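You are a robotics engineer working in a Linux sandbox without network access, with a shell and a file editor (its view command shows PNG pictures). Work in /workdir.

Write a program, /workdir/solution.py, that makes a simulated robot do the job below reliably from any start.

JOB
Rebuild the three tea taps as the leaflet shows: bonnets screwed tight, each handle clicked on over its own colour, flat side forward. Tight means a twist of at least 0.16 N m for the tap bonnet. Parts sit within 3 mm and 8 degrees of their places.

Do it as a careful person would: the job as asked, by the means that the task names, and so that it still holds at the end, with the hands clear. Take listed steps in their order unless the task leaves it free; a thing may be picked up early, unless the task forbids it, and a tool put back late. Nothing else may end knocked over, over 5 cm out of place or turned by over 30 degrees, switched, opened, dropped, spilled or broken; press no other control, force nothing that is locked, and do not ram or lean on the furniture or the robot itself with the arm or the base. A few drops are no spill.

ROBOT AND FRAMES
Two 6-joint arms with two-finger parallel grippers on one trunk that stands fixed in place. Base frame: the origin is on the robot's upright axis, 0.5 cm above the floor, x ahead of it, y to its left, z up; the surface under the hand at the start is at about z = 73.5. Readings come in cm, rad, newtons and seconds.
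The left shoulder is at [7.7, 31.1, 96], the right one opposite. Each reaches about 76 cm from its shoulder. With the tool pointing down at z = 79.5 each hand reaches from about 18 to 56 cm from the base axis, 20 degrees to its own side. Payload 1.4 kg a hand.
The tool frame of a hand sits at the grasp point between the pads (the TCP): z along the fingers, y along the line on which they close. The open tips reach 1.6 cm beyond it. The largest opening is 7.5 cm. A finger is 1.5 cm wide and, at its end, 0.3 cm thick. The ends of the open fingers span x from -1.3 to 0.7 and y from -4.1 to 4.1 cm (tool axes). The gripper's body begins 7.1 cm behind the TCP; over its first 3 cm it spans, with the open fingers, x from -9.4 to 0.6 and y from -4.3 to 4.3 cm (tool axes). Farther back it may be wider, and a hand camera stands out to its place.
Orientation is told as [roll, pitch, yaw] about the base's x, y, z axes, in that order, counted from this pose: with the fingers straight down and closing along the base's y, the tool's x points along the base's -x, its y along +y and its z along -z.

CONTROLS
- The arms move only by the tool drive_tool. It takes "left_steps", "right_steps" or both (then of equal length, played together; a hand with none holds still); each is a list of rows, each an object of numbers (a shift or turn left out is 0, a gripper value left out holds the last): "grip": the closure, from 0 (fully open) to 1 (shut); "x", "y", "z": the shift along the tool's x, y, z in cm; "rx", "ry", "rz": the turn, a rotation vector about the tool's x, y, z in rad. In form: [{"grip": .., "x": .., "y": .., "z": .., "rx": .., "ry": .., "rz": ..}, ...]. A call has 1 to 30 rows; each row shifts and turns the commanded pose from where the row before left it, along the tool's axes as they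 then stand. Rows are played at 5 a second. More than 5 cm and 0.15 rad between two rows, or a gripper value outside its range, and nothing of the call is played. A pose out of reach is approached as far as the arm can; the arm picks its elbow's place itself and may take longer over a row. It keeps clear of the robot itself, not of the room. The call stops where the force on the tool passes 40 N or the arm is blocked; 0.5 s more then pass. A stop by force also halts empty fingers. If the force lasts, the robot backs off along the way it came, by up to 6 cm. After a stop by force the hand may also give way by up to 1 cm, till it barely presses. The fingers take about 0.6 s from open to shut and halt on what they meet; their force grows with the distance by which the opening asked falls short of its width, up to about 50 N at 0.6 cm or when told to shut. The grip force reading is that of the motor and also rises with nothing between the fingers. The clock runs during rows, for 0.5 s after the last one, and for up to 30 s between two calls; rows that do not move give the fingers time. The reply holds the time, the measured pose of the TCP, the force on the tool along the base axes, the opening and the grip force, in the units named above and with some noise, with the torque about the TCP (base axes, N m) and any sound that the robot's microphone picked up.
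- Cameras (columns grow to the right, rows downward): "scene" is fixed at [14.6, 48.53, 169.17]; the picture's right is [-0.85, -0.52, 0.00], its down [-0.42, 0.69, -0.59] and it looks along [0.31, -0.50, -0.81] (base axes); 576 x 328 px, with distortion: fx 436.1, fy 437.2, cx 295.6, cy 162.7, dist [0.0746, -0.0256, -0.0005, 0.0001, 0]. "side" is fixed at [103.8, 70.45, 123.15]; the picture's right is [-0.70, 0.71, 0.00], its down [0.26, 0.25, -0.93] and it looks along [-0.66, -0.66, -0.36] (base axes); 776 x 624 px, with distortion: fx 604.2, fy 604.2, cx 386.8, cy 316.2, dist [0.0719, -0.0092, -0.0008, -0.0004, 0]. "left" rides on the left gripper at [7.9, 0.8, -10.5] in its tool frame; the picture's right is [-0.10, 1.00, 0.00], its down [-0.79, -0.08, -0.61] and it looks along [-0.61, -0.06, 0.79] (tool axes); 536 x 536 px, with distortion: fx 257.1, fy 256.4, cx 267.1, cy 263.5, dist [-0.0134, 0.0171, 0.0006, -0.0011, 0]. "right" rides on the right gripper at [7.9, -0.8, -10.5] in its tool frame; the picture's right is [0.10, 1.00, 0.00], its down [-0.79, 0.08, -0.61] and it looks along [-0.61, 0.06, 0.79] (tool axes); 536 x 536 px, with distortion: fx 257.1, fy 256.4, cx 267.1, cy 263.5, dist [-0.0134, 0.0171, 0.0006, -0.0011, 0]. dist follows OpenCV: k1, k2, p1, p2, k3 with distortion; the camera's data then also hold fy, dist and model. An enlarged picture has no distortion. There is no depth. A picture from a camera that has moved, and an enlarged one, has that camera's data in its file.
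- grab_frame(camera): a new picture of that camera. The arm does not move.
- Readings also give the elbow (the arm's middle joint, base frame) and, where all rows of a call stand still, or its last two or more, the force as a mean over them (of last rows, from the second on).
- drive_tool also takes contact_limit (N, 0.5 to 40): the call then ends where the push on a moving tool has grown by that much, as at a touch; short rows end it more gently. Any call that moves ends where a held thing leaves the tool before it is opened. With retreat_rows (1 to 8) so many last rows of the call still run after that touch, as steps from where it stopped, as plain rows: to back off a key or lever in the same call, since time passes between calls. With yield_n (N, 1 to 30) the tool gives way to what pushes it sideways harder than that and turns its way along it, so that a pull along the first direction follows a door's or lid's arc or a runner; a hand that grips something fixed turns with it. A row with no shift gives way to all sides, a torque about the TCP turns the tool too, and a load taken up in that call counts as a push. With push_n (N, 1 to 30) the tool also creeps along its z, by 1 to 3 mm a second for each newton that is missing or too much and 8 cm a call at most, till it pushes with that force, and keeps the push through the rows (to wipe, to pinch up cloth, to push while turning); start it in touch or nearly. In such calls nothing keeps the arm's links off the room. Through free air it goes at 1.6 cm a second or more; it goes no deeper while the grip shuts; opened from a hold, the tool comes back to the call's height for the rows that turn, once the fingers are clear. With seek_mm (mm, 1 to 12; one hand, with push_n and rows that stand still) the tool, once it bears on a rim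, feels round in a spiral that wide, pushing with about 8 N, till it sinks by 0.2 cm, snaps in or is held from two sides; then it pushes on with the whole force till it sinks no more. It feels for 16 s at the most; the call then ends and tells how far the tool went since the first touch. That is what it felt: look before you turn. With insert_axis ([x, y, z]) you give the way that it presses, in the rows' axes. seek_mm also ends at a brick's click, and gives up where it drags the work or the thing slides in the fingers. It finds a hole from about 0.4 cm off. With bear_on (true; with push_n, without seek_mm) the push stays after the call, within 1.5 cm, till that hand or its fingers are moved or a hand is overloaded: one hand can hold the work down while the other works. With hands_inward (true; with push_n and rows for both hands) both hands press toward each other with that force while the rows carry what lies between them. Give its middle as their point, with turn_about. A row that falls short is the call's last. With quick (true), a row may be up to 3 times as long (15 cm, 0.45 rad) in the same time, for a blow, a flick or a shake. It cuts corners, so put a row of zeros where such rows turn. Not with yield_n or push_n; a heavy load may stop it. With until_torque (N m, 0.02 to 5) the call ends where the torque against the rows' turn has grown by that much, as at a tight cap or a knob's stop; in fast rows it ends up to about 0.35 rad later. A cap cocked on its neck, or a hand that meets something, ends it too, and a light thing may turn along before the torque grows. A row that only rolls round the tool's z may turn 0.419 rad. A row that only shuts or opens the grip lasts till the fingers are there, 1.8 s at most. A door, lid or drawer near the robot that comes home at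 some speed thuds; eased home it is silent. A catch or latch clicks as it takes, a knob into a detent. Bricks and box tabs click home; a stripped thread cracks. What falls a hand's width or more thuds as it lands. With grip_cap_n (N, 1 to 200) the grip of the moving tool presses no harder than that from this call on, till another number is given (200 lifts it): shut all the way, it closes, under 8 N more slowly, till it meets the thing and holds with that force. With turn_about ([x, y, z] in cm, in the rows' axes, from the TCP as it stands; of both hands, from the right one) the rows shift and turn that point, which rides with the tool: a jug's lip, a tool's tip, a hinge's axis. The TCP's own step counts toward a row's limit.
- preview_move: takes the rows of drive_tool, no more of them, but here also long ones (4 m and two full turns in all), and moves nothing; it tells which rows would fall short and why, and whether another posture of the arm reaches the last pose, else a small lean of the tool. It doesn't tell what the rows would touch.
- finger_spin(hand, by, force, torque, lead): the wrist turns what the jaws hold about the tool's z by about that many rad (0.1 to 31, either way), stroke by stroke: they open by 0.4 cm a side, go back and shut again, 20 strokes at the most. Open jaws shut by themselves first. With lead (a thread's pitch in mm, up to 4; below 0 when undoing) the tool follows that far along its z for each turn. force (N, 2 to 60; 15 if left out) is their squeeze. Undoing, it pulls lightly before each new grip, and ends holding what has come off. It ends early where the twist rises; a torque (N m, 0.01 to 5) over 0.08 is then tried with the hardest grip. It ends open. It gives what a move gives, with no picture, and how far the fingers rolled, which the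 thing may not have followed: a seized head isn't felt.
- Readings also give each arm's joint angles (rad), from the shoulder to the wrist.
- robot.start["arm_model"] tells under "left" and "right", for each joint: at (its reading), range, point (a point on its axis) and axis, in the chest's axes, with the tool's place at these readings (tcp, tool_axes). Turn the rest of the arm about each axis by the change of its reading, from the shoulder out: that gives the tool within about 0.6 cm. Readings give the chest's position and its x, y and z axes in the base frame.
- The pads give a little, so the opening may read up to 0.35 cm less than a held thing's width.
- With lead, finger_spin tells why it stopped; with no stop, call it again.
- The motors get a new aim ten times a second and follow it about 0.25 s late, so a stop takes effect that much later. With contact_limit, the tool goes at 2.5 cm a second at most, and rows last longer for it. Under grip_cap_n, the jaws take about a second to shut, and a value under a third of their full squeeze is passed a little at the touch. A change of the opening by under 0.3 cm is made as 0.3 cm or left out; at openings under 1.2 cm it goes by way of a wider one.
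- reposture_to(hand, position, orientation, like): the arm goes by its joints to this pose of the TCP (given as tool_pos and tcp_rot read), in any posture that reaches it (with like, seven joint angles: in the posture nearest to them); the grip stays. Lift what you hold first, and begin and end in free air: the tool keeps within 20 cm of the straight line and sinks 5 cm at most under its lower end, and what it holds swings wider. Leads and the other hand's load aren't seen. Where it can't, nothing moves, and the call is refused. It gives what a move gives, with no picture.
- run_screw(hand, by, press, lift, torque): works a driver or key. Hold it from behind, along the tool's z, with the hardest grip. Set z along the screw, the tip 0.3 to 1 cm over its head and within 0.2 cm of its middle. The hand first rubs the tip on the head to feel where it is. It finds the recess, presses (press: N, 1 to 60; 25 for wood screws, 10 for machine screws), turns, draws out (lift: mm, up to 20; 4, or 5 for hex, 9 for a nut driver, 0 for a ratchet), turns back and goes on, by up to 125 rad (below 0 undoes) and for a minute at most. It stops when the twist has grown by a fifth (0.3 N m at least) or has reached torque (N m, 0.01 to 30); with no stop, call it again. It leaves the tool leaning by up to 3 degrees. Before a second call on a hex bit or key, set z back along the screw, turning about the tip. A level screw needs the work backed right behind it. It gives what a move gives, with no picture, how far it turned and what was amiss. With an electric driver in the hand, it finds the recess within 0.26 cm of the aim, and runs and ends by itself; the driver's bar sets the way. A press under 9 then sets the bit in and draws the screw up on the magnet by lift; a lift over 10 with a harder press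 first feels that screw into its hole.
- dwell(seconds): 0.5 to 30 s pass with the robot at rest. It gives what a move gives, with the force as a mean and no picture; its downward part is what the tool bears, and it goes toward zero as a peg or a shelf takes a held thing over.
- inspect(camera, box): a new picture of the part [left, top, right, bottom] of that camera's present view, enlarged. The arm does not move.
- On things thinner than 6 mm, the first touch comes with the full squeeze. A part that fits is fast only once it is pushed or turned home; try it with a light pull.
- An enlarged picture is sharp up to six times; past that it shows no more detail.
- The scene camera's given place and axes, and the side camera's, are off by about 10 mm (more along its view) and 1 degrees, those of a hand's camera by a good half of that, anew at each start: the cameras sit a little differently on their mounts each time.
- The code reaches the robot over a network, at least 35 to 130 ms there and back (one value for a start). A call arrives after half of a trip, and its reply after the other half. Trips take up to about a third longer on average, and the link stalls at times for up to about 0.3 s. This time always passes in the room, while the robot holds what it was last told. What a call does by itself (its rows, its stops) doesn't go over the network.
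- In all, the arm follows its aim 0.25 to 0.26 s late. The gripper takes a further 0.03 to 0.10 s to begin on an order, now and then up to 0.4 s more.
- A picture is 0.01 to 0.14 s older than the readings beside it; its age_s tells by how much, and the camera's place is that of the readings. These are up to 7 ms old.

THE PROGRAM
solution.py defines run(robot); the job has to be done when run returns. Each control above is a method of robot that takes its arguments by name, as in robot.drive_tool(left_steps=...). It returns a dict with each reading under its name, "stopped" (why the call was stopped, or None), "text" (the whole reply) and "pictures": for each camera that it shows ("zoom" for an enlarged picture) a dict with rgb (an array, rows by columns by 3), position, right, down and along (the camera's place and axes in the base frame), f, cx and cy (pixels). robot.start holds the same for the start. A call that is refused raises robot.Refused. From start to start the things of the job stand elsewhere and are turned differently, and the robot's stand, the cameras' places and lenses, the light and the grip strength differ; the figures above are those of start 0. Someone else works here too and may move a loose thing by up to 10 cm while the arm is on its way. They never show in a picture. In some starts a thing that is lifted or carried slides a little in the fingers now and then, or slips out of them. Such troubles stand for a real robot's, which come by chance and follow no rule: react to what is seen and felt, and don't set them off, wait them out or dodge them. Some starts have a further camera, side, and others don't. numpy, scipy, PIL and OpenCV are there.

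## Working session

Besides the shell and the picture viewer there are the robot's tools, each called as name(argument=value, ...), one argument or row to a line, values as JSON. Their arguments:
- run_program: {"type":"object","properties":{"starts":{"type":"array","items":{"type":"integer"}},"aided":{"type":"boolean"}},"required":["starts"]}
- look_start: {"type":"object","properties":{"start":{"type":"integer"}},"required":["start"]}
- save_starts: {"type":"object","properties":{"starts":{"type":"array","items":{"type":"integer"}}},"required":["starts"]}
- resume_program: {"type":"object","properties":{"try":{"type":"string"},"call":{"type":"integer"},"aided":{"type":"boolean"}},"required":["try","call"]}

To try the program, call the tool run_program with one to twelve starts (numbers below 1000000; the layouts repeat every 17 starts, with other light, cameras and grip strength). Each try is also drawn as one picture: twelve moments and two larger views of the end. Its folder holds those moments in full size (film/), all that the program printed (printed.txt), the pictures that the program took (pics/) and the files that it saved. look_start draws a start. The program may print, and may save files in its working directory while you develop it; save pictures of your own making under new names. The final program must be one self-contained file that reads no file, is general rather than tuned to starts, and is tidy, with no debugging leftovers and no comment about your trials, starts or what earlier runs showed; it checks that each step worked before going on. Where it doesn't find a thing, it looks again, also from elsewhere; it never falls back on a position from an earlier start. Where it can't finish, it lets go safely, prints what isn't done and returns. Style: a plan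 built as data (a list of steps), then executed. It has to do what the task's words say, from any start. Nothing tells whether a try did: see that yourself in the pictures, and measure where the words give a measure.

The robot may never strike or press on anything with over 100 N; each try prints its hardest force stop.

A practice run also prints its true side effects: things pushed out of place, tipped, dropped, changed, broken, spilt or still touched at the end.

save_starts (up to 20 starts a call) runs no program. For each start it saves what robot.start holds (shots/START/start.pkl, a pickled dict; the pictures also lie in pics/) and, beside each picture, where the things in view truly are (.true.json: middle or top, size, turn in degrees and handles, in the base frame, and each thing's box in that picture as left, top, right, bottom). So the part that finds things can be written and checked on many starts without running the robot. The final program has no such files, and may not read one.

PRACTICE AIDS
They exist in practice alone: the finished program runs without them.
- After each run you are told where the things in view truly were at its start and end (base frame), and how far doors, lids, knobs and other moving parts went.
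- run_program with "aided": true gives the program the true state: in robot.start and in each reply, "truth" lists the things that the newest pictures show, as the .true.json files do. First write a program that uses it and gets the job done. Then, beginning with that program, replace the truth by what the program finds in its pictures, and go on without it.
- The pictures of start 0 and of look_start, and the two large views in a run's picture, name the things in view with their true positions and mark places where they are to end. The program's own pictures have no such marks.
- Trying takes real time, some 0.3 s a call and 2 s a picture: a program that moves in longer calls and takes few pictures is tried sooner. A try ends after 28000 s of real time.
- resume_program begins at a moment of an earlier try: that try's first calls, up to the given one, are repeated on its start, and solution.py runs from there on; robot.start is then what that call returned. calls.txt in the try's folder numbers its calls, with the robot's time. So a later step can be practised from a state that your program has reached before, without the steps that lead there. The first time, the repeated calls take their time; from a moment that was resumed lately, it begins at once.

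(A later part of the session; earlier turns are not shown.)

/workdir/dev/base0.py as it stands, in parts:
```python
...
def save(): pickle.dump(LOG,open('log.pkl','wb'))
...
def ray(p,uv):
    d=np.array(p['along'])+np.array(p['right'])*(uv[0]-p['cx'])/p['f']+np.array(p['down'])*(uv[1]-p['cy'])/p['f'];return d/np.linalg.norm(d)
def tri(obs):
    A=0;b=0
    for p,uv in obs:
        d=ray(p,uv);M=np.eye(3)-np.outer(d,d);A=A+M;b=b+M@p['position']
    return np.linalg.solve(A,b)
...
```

run_program(
  starts=[0,17,34],
  aided=true,
)

```text
start 0: the program ran to its end; ended at 73 s after 99 calls; force stops 0; side effects: none; picture: runs/006_start0/film.png
truly, at the start (base frame, cm): rubber seat plug middle [45.0, 25.1, 75.7], turned -89.0 degrees; white stem middle [51.0, 25.2, 76.3], turned -89.0 degrees; steel spring middle [57.0, 25.2, 75.7], turned -89.0 degrees; rubber seat plug middle [45.1, 19.6, 75.7], turned -89.0 degrees; white stem middle [51.1, 19.7, 76.3], turned -89.0 degrees; steel spring middle [57.1, 19.7, 75.7], turned -89.0 degrees; rubber seat plug middle [45.1, 14.1, 75.7], turned -89.0 degrees; white stem middle [51.1, 14.2, 76.3], turned -89.0 degrees; steel spring middle [57.1, 14.2, 75.7], turned -89.0 degrees; tap bonnet middle [50.8, -27.1, 75.8], turned -61.0 degrees; red tap handle middle [61.7, -27.3, 77.5], turned -61.0 degrees; tap bonnet middle [53.4, -31.9, 75.8], turned -61.0 degrees; yellow tap handle middle [64.4, -32.1, 77.5], turned -61.0 degrees; tap bonnet middle [56.0, -36.7, 75.8], turned -61.0 degrees; green tap handle middle [59.1, -22.5, 77.5], turned -61.0 degrees; kitchen roll middle [60.6, 46.2, 85.0], turned -91.0 degrees
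truly, at the end (base frame, cm): rubber seat plug middle [45.0, 25.1, 75.7], turned -89.0 degrees; white stem middle [51.0, 25.2, 76.3], turned -89.0 degrees; steel spring middle [57.0, 25.2, 75.7], turned -89.0 degrees; rubber seat plug middle [45.1, 19.6, 75.7], turned -89.0 degrees; white stem middle [51.1, 19.7, 76.3], turned -89.0 degrees; steel spring middle [57.1, 19.7, 75.7], turned -89.0 degrees; rubber seat plug middle [45.1, 14.1, 75.7], turned -89.0 degrees; white stem middle [51.1, 14.2, 76.3], turned -89.0 degrees; steel spring middle [57.1, 14.2, 75.7], turned -89.0 degrees; tap bonnet middle [50.8, -27.1, 75.8], turned -61.0 degrees; red tap handle middle [61.7, -27.3, 77.5], turned -61.0 degrees; tap bonnet middle [53.4, -31.9, 75.8], turned -61.0 degrees; yellow tap handle middle [64.4, -32.1, 77.5], turned -61.0 degrees; tap bonnet middle [56.0, -36.7, 75.8], turned -61.0 degrees; green tap handle middle [59.1, -22.5, 77.5], turned -61.0 degrees; blue drain board middle [51.1, 19.7, 74.1], turned -89.0 degrees

start 17: the program ran to its end; ended at 73 s after 99 calls; force stops 0; side effects: none; picture: runs/006_start17/film.png
truly, at the start (base frame, cm): rubber seat plug middle [45.0, 25.1, 76.0], turned -89.0 degrees; white stem middle [51.0, 25.2, 76.6], turned -89.0 degrees; steel spring middle [57.0, 25.2, 76.0], turned -89.0 degrees; rubber seat plug middle [45.1, 19.6, 76.0], turned -89.0 degrees; white stem middle [51.1, 19.7, 76.6], turned -89.0 degrees; steel spring middle [57.1, 19.7, 76.0], turned -89.0 degrees; rubber seat plug middle [45.1, 14.1, 76.0], turned -89.0 degrees; white stem middle [51.1, 14.2, 76.6], turned -89.0 degrees; steel spring middle [57.1, 14.2, 76.0], turned -89.0 degrees; tap bonnet middle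 [50.8, -27.1, 76.1], turned -61.0 degrees; red tap handle middle [61.7, -27.3, 77.8], turned -61.0 degrees; tap bonnet middle [53.4, -31.9, 76.1], turned -61.0 degrees; yellow tap handle middle [64.4, -32.1, 77.8], turned -61.0 degrees; tap bonnet middle [56.0, -36.7, 76.1], turned -61.0 degrees; green tap handle middle [59.1, -22.5, 77.8], turned -61.0 degrees; kitchen roll middle [60.6, 46.2, 85.3], turned -91.0 degrees
truly, at the end (base frame, cm): rubber seat plug middle [45.0, 25.1, 76.0], turned -89.0 degrees; white stem middle [51.0, 25.2, 76.6], turned -89.0 degrees; steel spring middle [57.0, 25.2, 76.0], turned -89.0 degrees; rubber seat plug middle [45.1, 19.6, 76.0], turned -89.0 degrees; white stem middle [51.1, 19.7, 76.6], turned -89.0 degrees; steel spring middle [57.1, 19.7, 76.0], turned -89.0 degrees; rubber seat plug middle [45.1, 14.1, 76.0], turned -89.0 degrees; white stem middle [51.1, 14.2, 76.6], turned -89.0 degrees; steel spring middle [57.1, 14.2, 76.0], turned -89.0 degrees; tap bonnet middle [50.8, -27.1, 76.1], turned -61.0 degrees; red tap handle middle [61.7, -27.3, 77.8], turned -61.0 degrees; tap bonnet middle [53.4, -31.9, 76.1], turned -61.0 degrees; yellow tap handle middle [64.4, -32.1, 77.8], turned -61.0 degrees; tap bonnet middle [56.0, -36.7, 76.1], turned -61.0 degrees; green tap handle middle [59.1, -22.5, 77.8], turned -61.0 degrees; blue drain board middle [51.1, 19.7, 74.4], turned -89.0 degrees

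start 34: the program ran to its end; ended at 75 s after 99 calls; force stops 0; side effects: none; picture: runs/006_start34/film.png
truly, at the start (base frame, cm): rubber seat plug middle [45.0, 25.1, 75.6], turned -89.0 degrees; white stem middle [51.0, 25.2, 76.2], turned -89.0 degrees; steel spring middle [57.0, 25.2, 75.6], turned -89.0 degrees; rubber seat plug middle [45.1, 19.6, 75.6], turned -89.0 degrees; white stem middle [51.1, 19.7, 76.2], turned -89.0 degrees; steel spring middle [57.1, 19.7, 75.6], turned -89.0 degrees; rubber seat plug middle [45.1, 14.1, 75.6], turned -89.0 degrees; white stem middle [51.1, 14.2, 76.2], turned -89.0 degrees; steel spring middle [57.1, 14.2, 75.6], turned -89.0 degrees; tap bonnet middle [50.8, -27.1, 75.7], turned -61.0 degrees; red tap handle middle [61.7, -27.3, 77.4], turned -61.0 degrees; tap bonnet middle [53.4, -31.9, 75.7], turned -61.0 degrees; yellow tap handle middle [64.4, -32.1, 77.4], turned -61.0 degrees; tap bonnet middle [56.0, -36.7, 75.7], turned -61.0 degrees; green tap handle middle [59.1, -22.5, 77.4], turned -61.0 degrees; kitchen roll middle [60.6, 46.2, 84.9], turned -91.0 degrees
truly, at the end (base frame, cm): rubber seat plug middle [45.0, 25.1, 75.6], turned -89.0 degrees; white stem middle [51.0, 25.2, 76.2], turned -89.0 degrees; steel spring middle [57.0, 25.2, 75.6], turned -89.0 degrees; rubber seat plug middle [45.1, 19.6, 75.6], turned -89.0 degrees; white stem middle [51.1, 19.7, 76.2], turned -89.0 degrees; steel spring middle [57.1, 19.7, 75.6], turned -89.0 degrees; rubber seat plug middle [45.1, 14.1, 75.6], turned -89.0 degrees; white stem middle [51.1, 14.2, 76.2], turned -89.0 degrees; steel spring middle [57.1, 14.2, 75.6], turned -89.0 degrees; tap bonnet middle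 [50.8, -27.1, 75.7], turned -61.0 degrees; red tap handle middle [61.7, -27.3, 77.4], turned -61.0 degrees; tap bonnet middle [53.4, -31.9, 75.7], turned -61.0 degrees; yellow tap handle middle [64.4, -32.1, 77.4], turned -61.0 degrees; tap bonnet middle [56.0, -36.7, 75.7], turned -61.0 degrees; green tap handle middle [59.1, -22.5, 77.4], turned -61.0 degrees; blue drain board middle [51.1, 19.7, 74.0], turned -89.0 degrees
```

```bash
cd /workdir; ls runs; D=$(ls -d runs/* | tail -1); cat $D/out.txt | cut -c1-150
```

```text
002_start0
003_start11
004_start4
005_start0
006_start0
006_start17
006_start34
b1 t 3.0 cmd [43. 21. 92.] err [-0.27  0.17  0.52] rot [-0.115 -0.172 -0.229] F [-2.7  0.6 -1.3] w 7.5 None
b1 t 5.2 cmd [52. 20. 86.] err [-0.39 -0.11  0.31] rot [-0.157  0.756  0.441] F [-2.8  1.2 -0.5] w 7.5 None
b1 t 7.0 cmd [57. 20. 84.] err [-0.21 -0.26 -0.64] rot [-0.114  0.854 -0.146] F [ 2.1 -0.3  0.4] w 7.5 None
b1 t 8.9 cmd [50. 20. 84.] err [ 0.04  0.14 -0.42] rot [-0.123  0.654 -0.362] F [ 2.6  0.  -0.4] w 7.5 None
m t 13.2 cmd [47.  5. 90.] err [0.41 0.26 1.06] rot [-0.64  -2.388  0.675] F [ 0.2 -0.6  0.5] w 7.5 None
m t 15.3 cmd [48.  5. 88.] err [-0.23  0.09 -0.56] rot [0.544 1.048 0.235] F [ 3.4 -1.   0.2] w 7.5 None
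m t 17.3 cmd [48. -4. 89.] err [0.13 0.19 0.41] rot [-0.044 -0.46   0.817] F [-1.2  2.4  0.3] w 7.5 None
m t 19.2 cmd [ 48. -13.  89.] err [0.02 0.16 0.31] rot [ 0.197  0.197 -0.092] F [-3.1  3.2 -0.2] w 7.5 None
m t 21.8 cmd [40. -2. 89.] err [ 0.24 -0.13 -0.59] rot [ 0.     0.092 -0.229] F [ 2.3 -2.3 -0.3] w 7.5 None
m t 23.6 cmd [36.  0. 84.] err [ 0.03 -0.06 -0.4 ] rot [0.153 0.869 0.031] F [ 1.4 -1.4 -1. ] w 7.5 None
b2 t 28.2 cmd [ 45. -30.  94.] err [-0.04 -0.24  0.16] rot [0.171 0.015 0.13 ] F [-2.9 -0.2 -1.3] w 7.5 None
b2 t 30.2 cmd [ 53. -32.  86.] err [-0.02  0.16  0.28] rot [-0.221  0.218 -0.059] F [-1.1 -0.3  0.6] w 7.5 None
b2 t 31.9 cmd [ 58. -28.  87.] err [-0.2  -0.3  -0.58] rot [-0.286  1.09  -0.774] F [1.2 0.1 0.6] w 7.5 None
b2 t 33.9 cmd [ 48. -31.  84.] err [-0.19 -0.02 -0.44] rot [-0.081  0.977 -0.356] F [ 1.4  0.2 -0.2] w 7.5 None
m t 40.1 cmd [ 48. -13.  90.] err [-0.03 -0.29  0.51] rot [ 0.701 -0.415  0.171] F [-3.8 -1.4 -0.8] w 7.5 None
m t 42.1 cmd [48. -4. 89.] err [-0.06 -0.23 -0.61] rot [-0.094  1.14  -0.091] F [3.4 1.1 0.1] w 7.5 None
m t 43.9 cmd [48.  5. 89.] err [ 0.2  -0.24  0.37] rot [ 0.397 -0.316 -0.646] F [-2.3 -2.6 -1.5] w 7.5 None
m t 46.0 cmd [ 40.  -4. 100.] err [ 1.11  1.72 -2.72] rot [ 1.501 -2.759  5.623] F [ 0.   0.4 -1.1] w 7.5 None
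 t 54.8 cmd [30.  6. 86.] err [-0.36  0.13  0.2 ] rot [-0.114  0.688 -0.114] F [-0.5  0.9  0.8] w 7.5 None
 t 57.5 cmd [30.  6. 86.] err [-0.25  0.03  0.14] rot [ 0.115  0.516 -0.115] F [-1.8  1.  -0.3] w 0.0 None
 t 61.0 cmd [30.  6. 86.] err [-0.01  0.    0.16] rot [-0.163  0.161  0.596] F [-0.4  1.  -0.2] w 3.0 None
 t 64.5 cmd [30.  6. 86.] err [ 0.06  0.03 -0.24] rot [0.57  0.576 0.621] F [ 1.2 -0.6  0.5] w 3.0 None
 t 67.9 cmd [30.  6. 86.] err [-0.1  -0.08 -0.08] rot [0.882 0.125 0.269] F [ 1.3 -0.8  0.4] w 3.0 None
 t 71.8 cmd [30.  6. 86.] err [-0.16  0.06  0.15] rot [-0.73   0.157  0.815] F [-0.9  2.1  0.5] w 3.0 None
 t 74.7 cmd [30.  6. 86.] err [-0.15  0.03  0.13] rot [-0.567 -0.002  0.414] F [-0.9  1.2 -0.5] w 7.5 None
```

```bash
cd /workdir; cat > dev/util.py <<'E'
import pickle,numpy as np,cv2,glob,sys,os
sys.path.insert(0,'/workdir')
from PIL import Image
np.set_printoptions(precision=3,suppress=True,linewidth=200)
def pics(d): return [e for e in pickle.load(open(f'/workdir/runs/{d}/log.pkl','rb')) if e['kind']=='pic']
def show(ims,out='a',cols=3,labels=None,flip=True,h=None):
    L=[]
    for k,i in enumerate(ims):
        i=np.ascontiguousarray(i[::-1,::-1] if flip else i).copy()
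        if h: i=cv2.resize(i,(int(i.shape[1]*h/i.shape[0]),h),interpolation=cv2.INTER_AREA if h<i.shape[0] else cv2.INTER_CUBIC)
        if labels is not None:
            cv2.putText(i,str(labels[k]),(4,16),0,.5,(0,0,0),3);cv2.putText(i,str(labels[k]),(4,16),0,.5,(255,255,0),1)
        L.append(i)
    W=max(i.shape[1] for i in L);H=max(i.shape[0] for i in L);cols=min(cols,len(L));M=np.zeros((H*((len(L)+cols-1)//cols),W*cols,3),np.uint8)
    for k,i in enumerate(L): M[k//cols*H:k//cols*H+i.shape[0],k%cols*W:k%cols*W+i.shape[1]]=i
    Image.fromarray(M).save(f'/workdir/tmp/{out}.png')
E
cat > t.py <<'E'
import sys;sys.path.insert(0,'dev')
from util import *
P=pics('006_start17')
print([(i,e['tag']) for i,e in enumerate(P)])
for n,I in [('a',[1,6,9,10,11,13,15,21,23]),('b',[26,27,28,29,31,32,34,35,37]),('c',[42,45,48,51,54,57,60,41,50])]:
    show([P[i]['pic']['rgb'] for i in I],n,3,I)
E
python3 t.py
```

```text
[(0, 'b1'), (1, 'b1z'), (2, ''), (3, 'b1'), (4, 'b1z'), (5, 'b1'), (6, 'b1z'), (7, 'b1z'), (8, 'b1'), (9, 'b1z'), (10, 'b1z'), (11, 'b1z'), (12, 'm'), (13, 'mz'), (14, 'm'), (15, 'mz'), (16, 'm'), (17, 'mz'), (18, 'm'), (19, 'mz'), (20, 'm'), (21, 'mz'), (22, 'm'), (23, 'mz'), (24, 'b2'), (25, 'b2z'), (26, 'b2'), (27, 'b2z'), (28, 'b2'), (29, 'b2z'), (30, 'b2'), (31, 'b2z'), (32, 'b2z'), (33, 'm'), (34, 'mz'), (35, 'm'), (36, 'mz'), (37, 'm'), (38, 'mz'), (39, 'm'), (40, 'f'), (41, 'g'), (42, 'gz'), (43, 'f'), (44, 'g'), (45, 'gz'), (46, 'f'), (47, 'g'), (48, 'gz'), (49, 'f'), (50, 'g'), (51, 'gz'), (52, 'f'), (53, 'g'), (54, 'gz'), (55, 'f'), (56, 'g'), (57, 'gz'), (58, 'f'), (59, 'g'), (60, 'gz')]
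```

View /workdir/tmp/a.png

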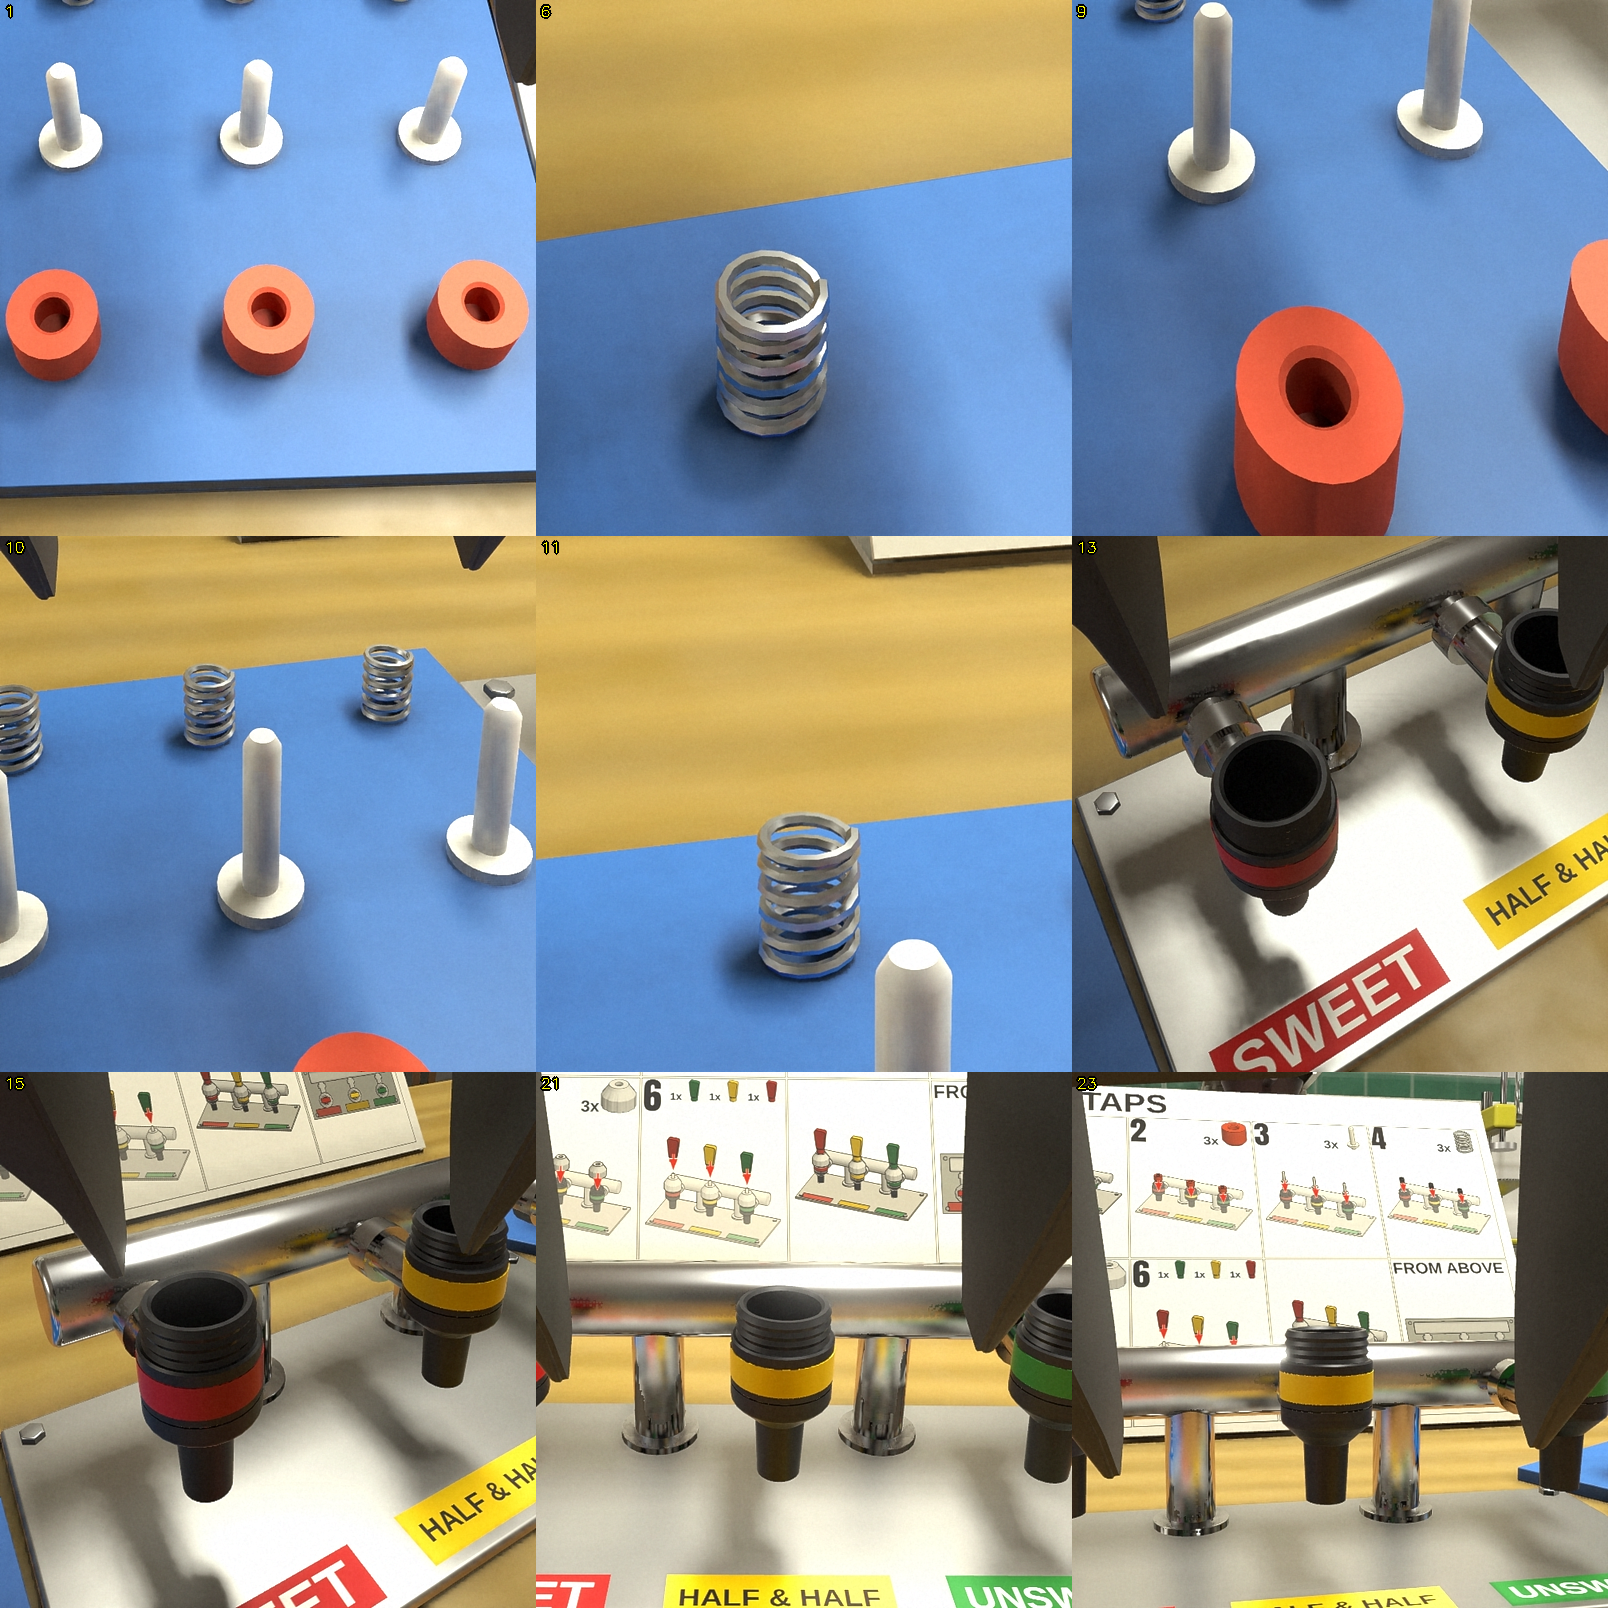

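View /workdir/tmp/b.png

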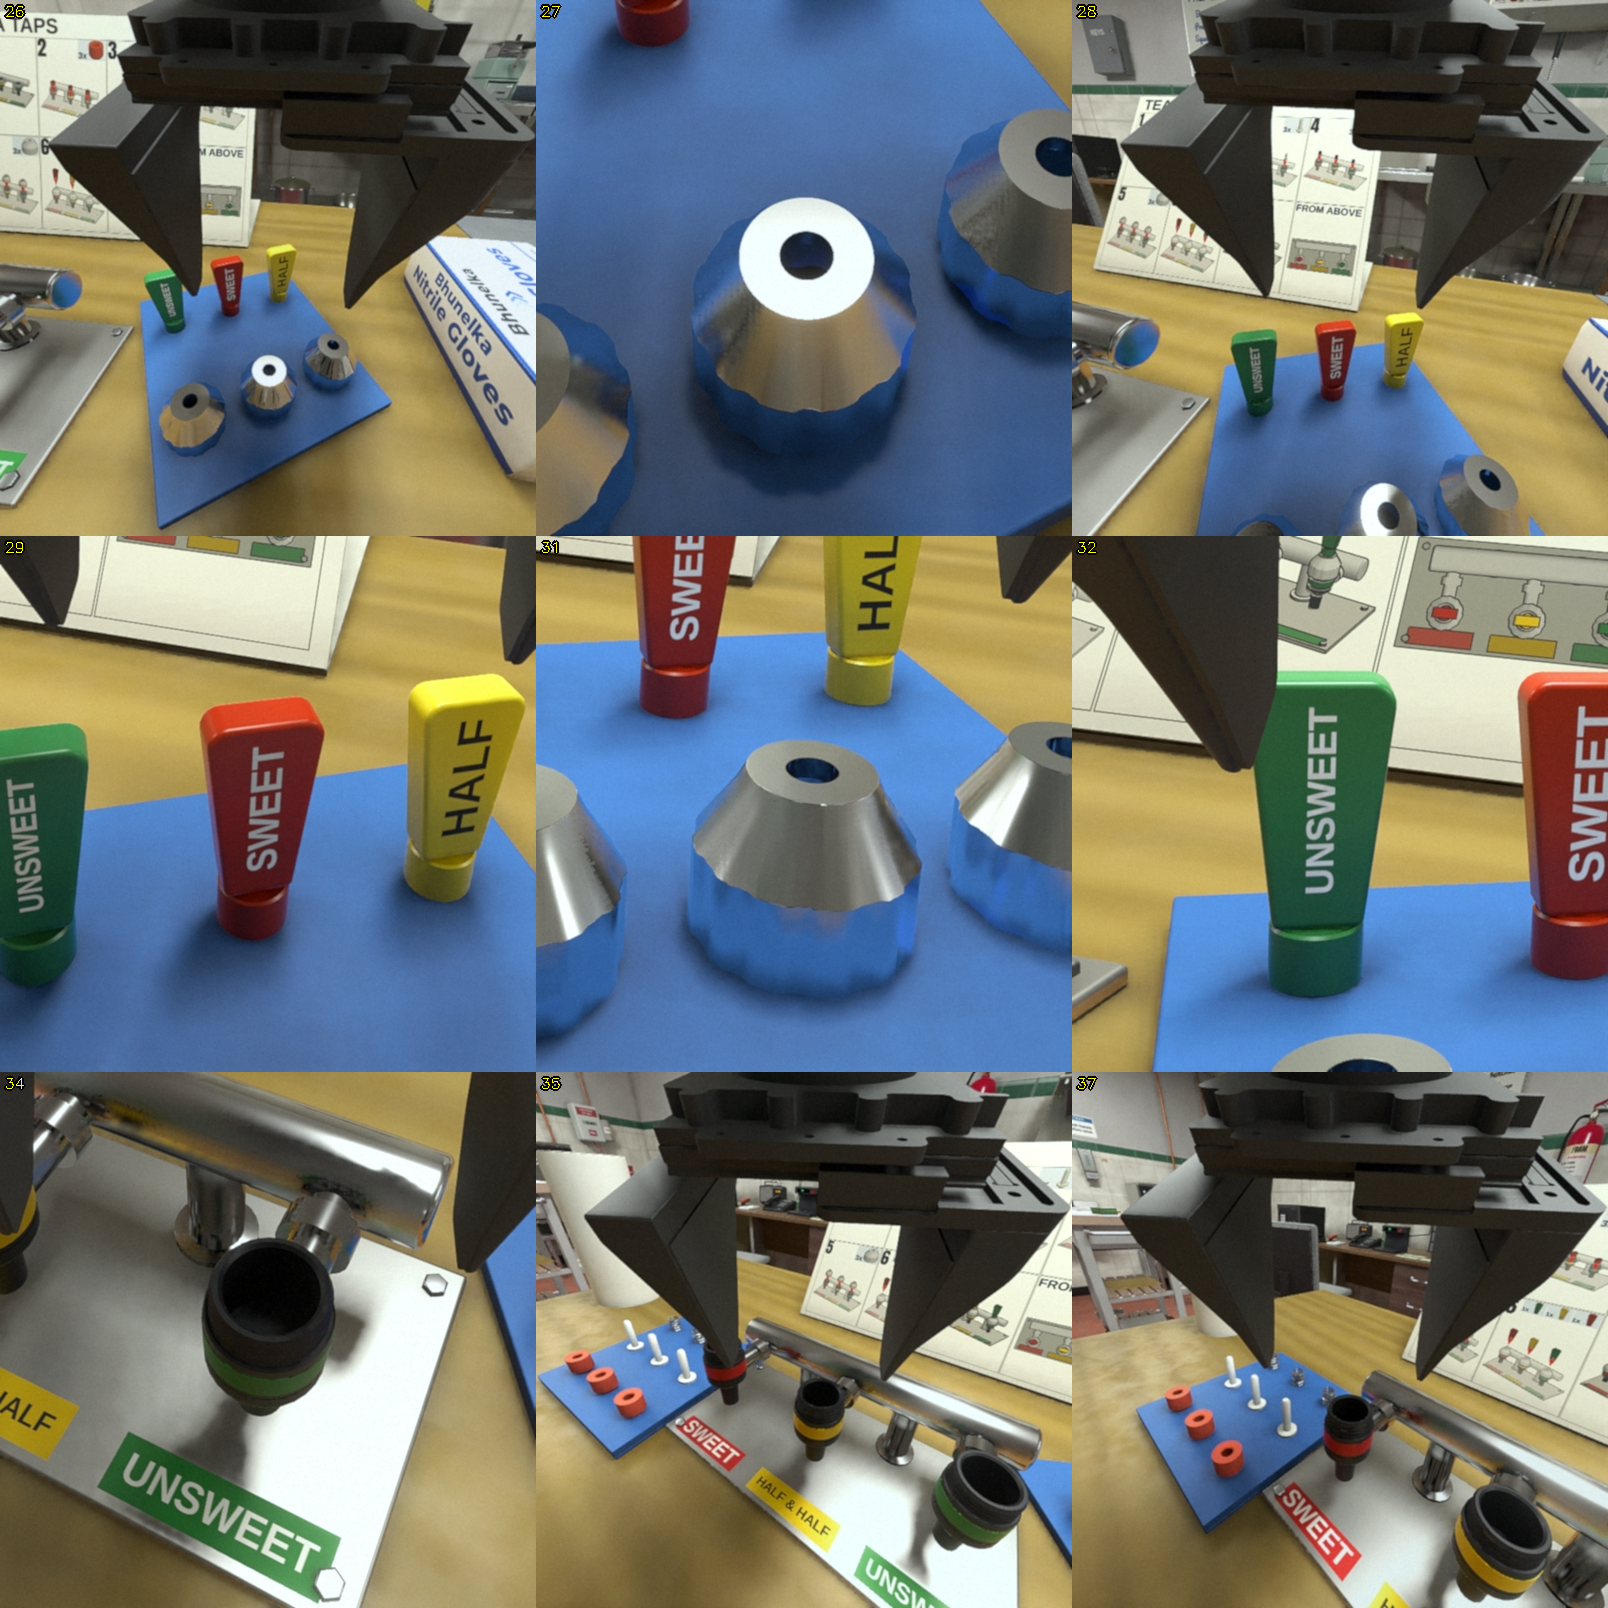

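View /workdir/tmp/c.png

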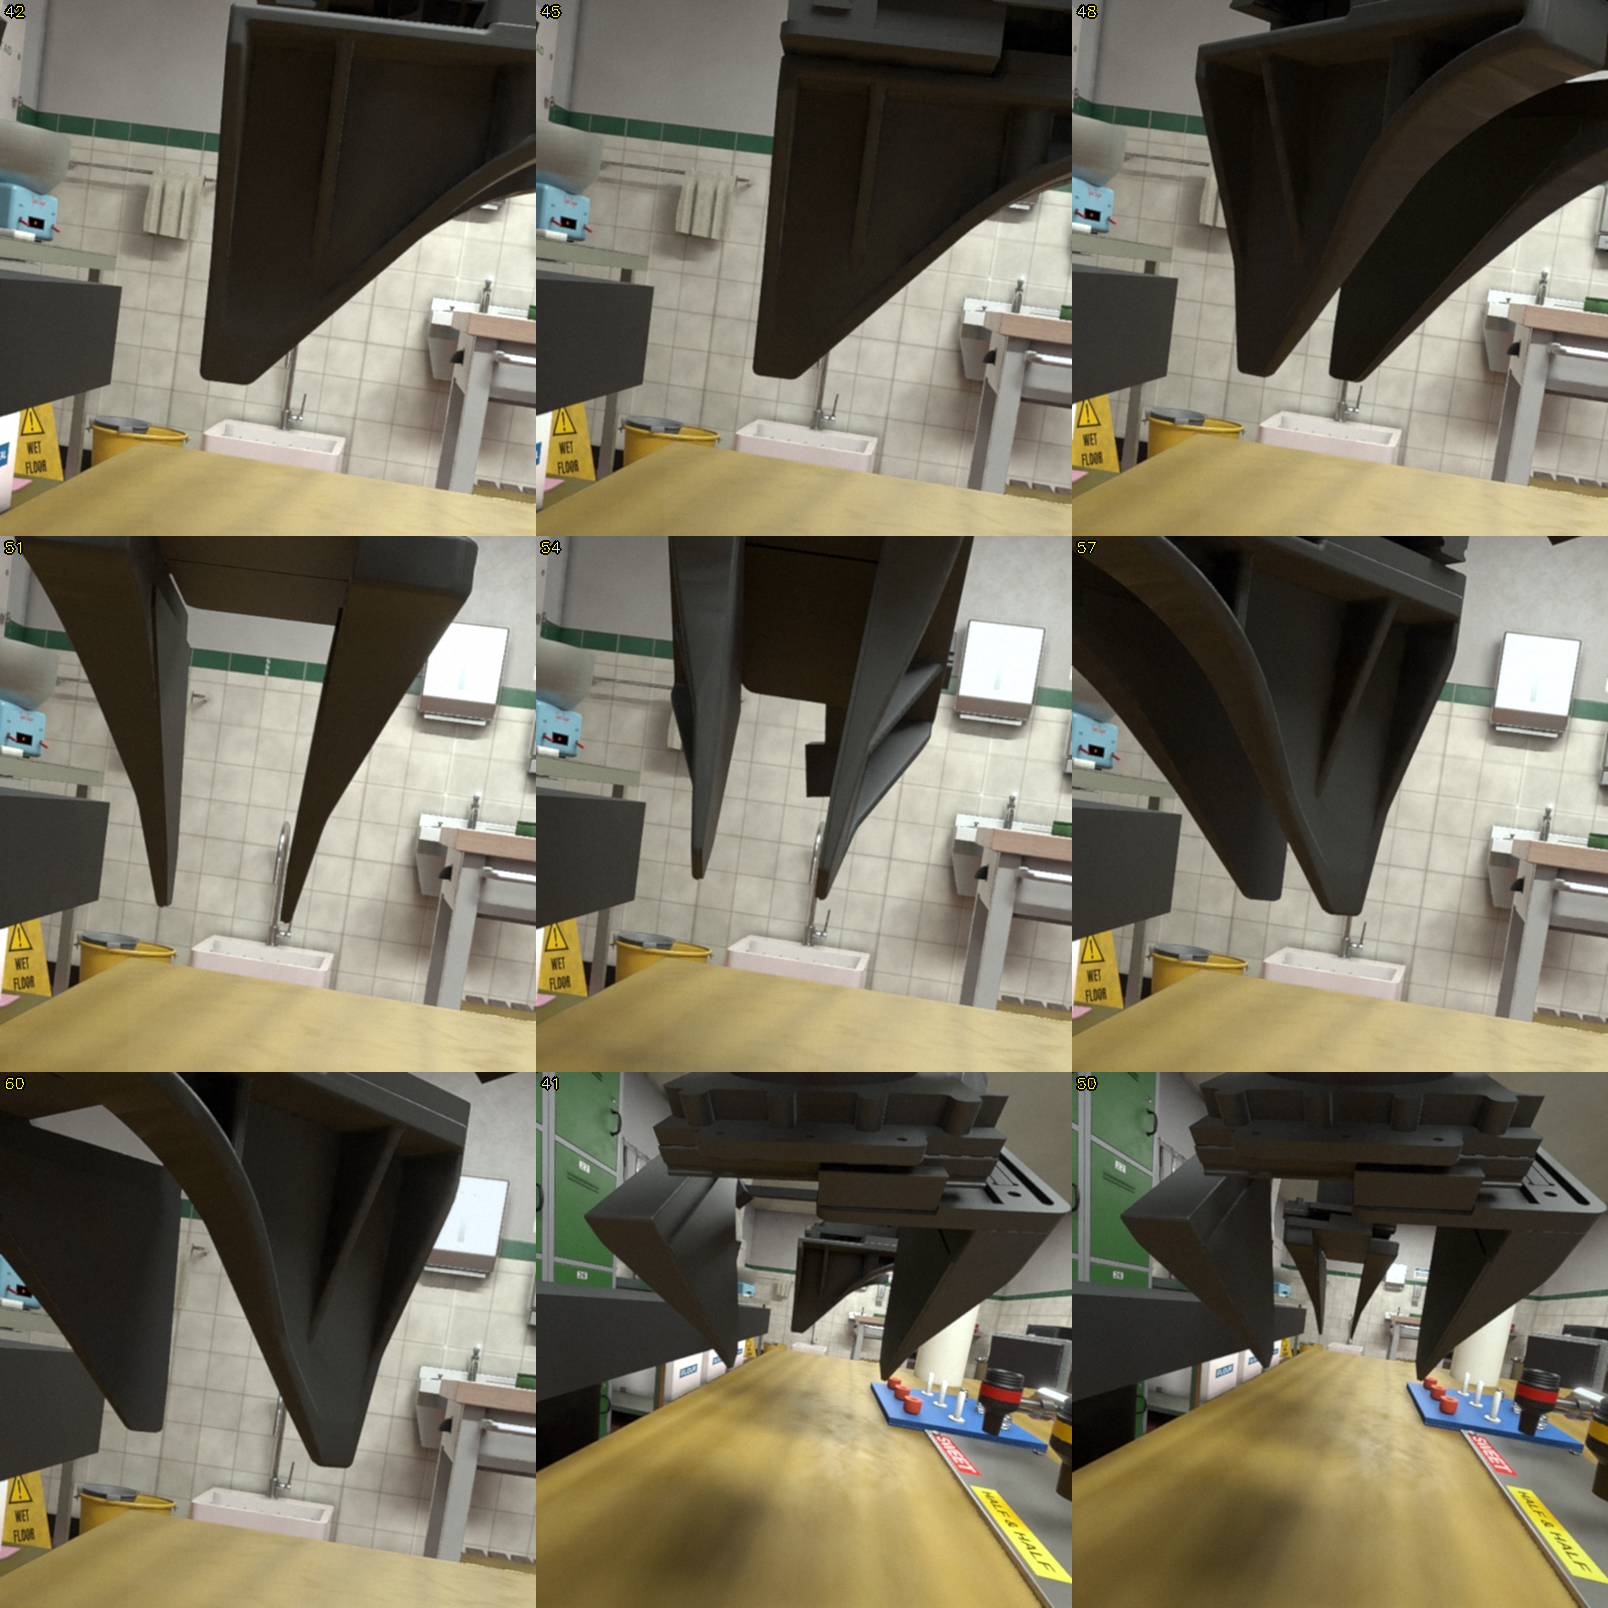

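```bash
cd /workdir; cat shots/*/pics/*.true.json | grep -o '{"name": "blue dr[^}]*}' | head -1
cat > t.py <<'E'
import sys;sys.path.insert(0,'dev')
from base0 import *
from util import *
import json
a=json.load(open('runs/002_start0/pics/002_zoom.json'));b=json.load(open('runs/002_start0/pics/007_zoom.json'))
def onz(p,uv,z):
    d=ray(p,uv);return p['position']+d*(z-p['position'][2])/d[2]
for uv in [(130,303),(460,118),(427,114),(447,126),(401,187),(382,175),(368,194),(388,207),(339,272),(320,260)]: print(uv,onz(a,uv,73.9))
for uv in [(382,68),(318,152),(250,243)]: print(uv,onz(a,uv,83))
for uv in [(28,362),(560,437),(700,513),(712,490)]: print(uv,onz(b,uv,73.9))
for uv in [(269,121),(411,188),(573,265)]: print(uv,onz(b,uv,83))
print('pipe end',tri([(a,(157,248)),(b,(482,427))]))
print('posts',onz(b,(210,413),74.2),onz(b,(357,508),74.2))
P=pics('006_start17')
for i in [0,2,21,23]: print({k:v for k,v in P[i]['pic'].items() if k!='rgb'},P[i]['box'])
im=P[23]['pic']['rgb'][::-1,::-1][230:490,170:340];im=(255*(im/255.)**.6).astype(np.uint8)
im2=P[21]['pic']['rgb'][::-1,::-1][190:450,160:330];im2=(255*(im2/255.)**.6).astype(np.uint8)
show([im,im2],'a',flip=False,h=1040)
E
python3 t.py
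```

```text
{"name": "blue drain board", "centre": [51.3, 33.0, 75.1], "size": [17.0, 19.0, 1.2], "yaw": -79.0, "tilt": 0, "foot_top_z": [74.5, 75.7], "box": [232, 193, 346, 308]}
(130, 303) [56.61  10.657 73.9  ]
(460, 118) [ 43.701 -18.046  73.9  ]
(427, 114) [ 46.256 -16.965  73.9  ]
(447, 126) [ 44.22  -16.747  73.9  ]
(401, 187) [44.394 -9.43  73.9  ]
(382, 175) [46.299 -9.64  73.9  ]
(368, 194) [46.311 -7.45  73.9  ]
(388, 207) [44.308 -7.214 73.9  ]
(339, 272) [44.482 -0.033 73.9  ]
(320, 260) [46.309 -0.18  73.9  ]
(382, 68) [ 48.414 -12.78   83.   ]
(318, 152) [48.376 -3.381 83.   ]
(250, 243) [48.257  5.884 83.   ]
(28, 362) [ 58.207 -19.452  73.9  ]
(560, 437) [46.998  0.76  73.9  ]
(700, 513) [47.093  8.757 73.9  ]
(712, 490) [45.644  7.859 73.9  ]
(269, 121) [ 48.678 -15.115  83.   ]
(411, 188) [48.79  -5.475 83.   ]
(573, 265) [48.933  4.241 83.   ]
pipe end [55.439  7.735 79.921]
posts [55.712 -9.976 74.2  ] [55.996  0.006 74.2  ]
{'position': array([ 35.11,  22.06, 102.54]), 'right': array([ 0.099,  0.995, -0.002]), 'down': array([ 0.785, -0.077,  0.615]), 'along': array([ 0.612, -0.063, -0.788]), 'f': 257.9, 'cx': 266.1, 'cy': 264.1, 'age_s': 0.108} [0, 0, 536, 536]
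{'position': array([ 35.11,  22.06, 102.54]), 'right': array([ 0.099,  0.995, -0.002]), 'down': array([ 0.785, -0.077,  0.615]), 'along': array([ 0.612, -0.063, -0.788]), 'f': 257.1, 'cx': 267.1, 'cy': 263.5, 'fy': 256.4, 'dist': array([-0.013,  0.017,  0.001, -0.001,  0.   ]), 'model': 'radial', 'age_s': 0.111} None
{'position': array([28.07, -1.15, 93.68]), 'right': array([0.089, 0.995, 0.047]), 'down': array([ 0.38 , -0.077,  0.922]), 'along': array([ 0.921, -0.065, -0.384]), 'f': 768.1, 'cx': 326.0, 'cy': 353.8, 'age_s': 0.117} [np.float64(158.35460233602004), np.float64(146.23437883649552), np.float64(337.0212690026867), np.float64(324.9010455031622)]
{'position': array([23.3 ,  3.21, 85.68]), 'right': array([0.239, 0.969, 0.072]), 'down': array([ 0.127, -0.105,  0.986]), 'along': array([ 0.963, -0.226, -0.148]), 'f': 770.2, 'cx': 309.9, 'cy': 257.6, 'age_s': 0.113} [np.float64(164.09876662902093), np.float64(178.08374099197027), np.float64(342.7654332956876), np.float64(356.7504076586369)]
```

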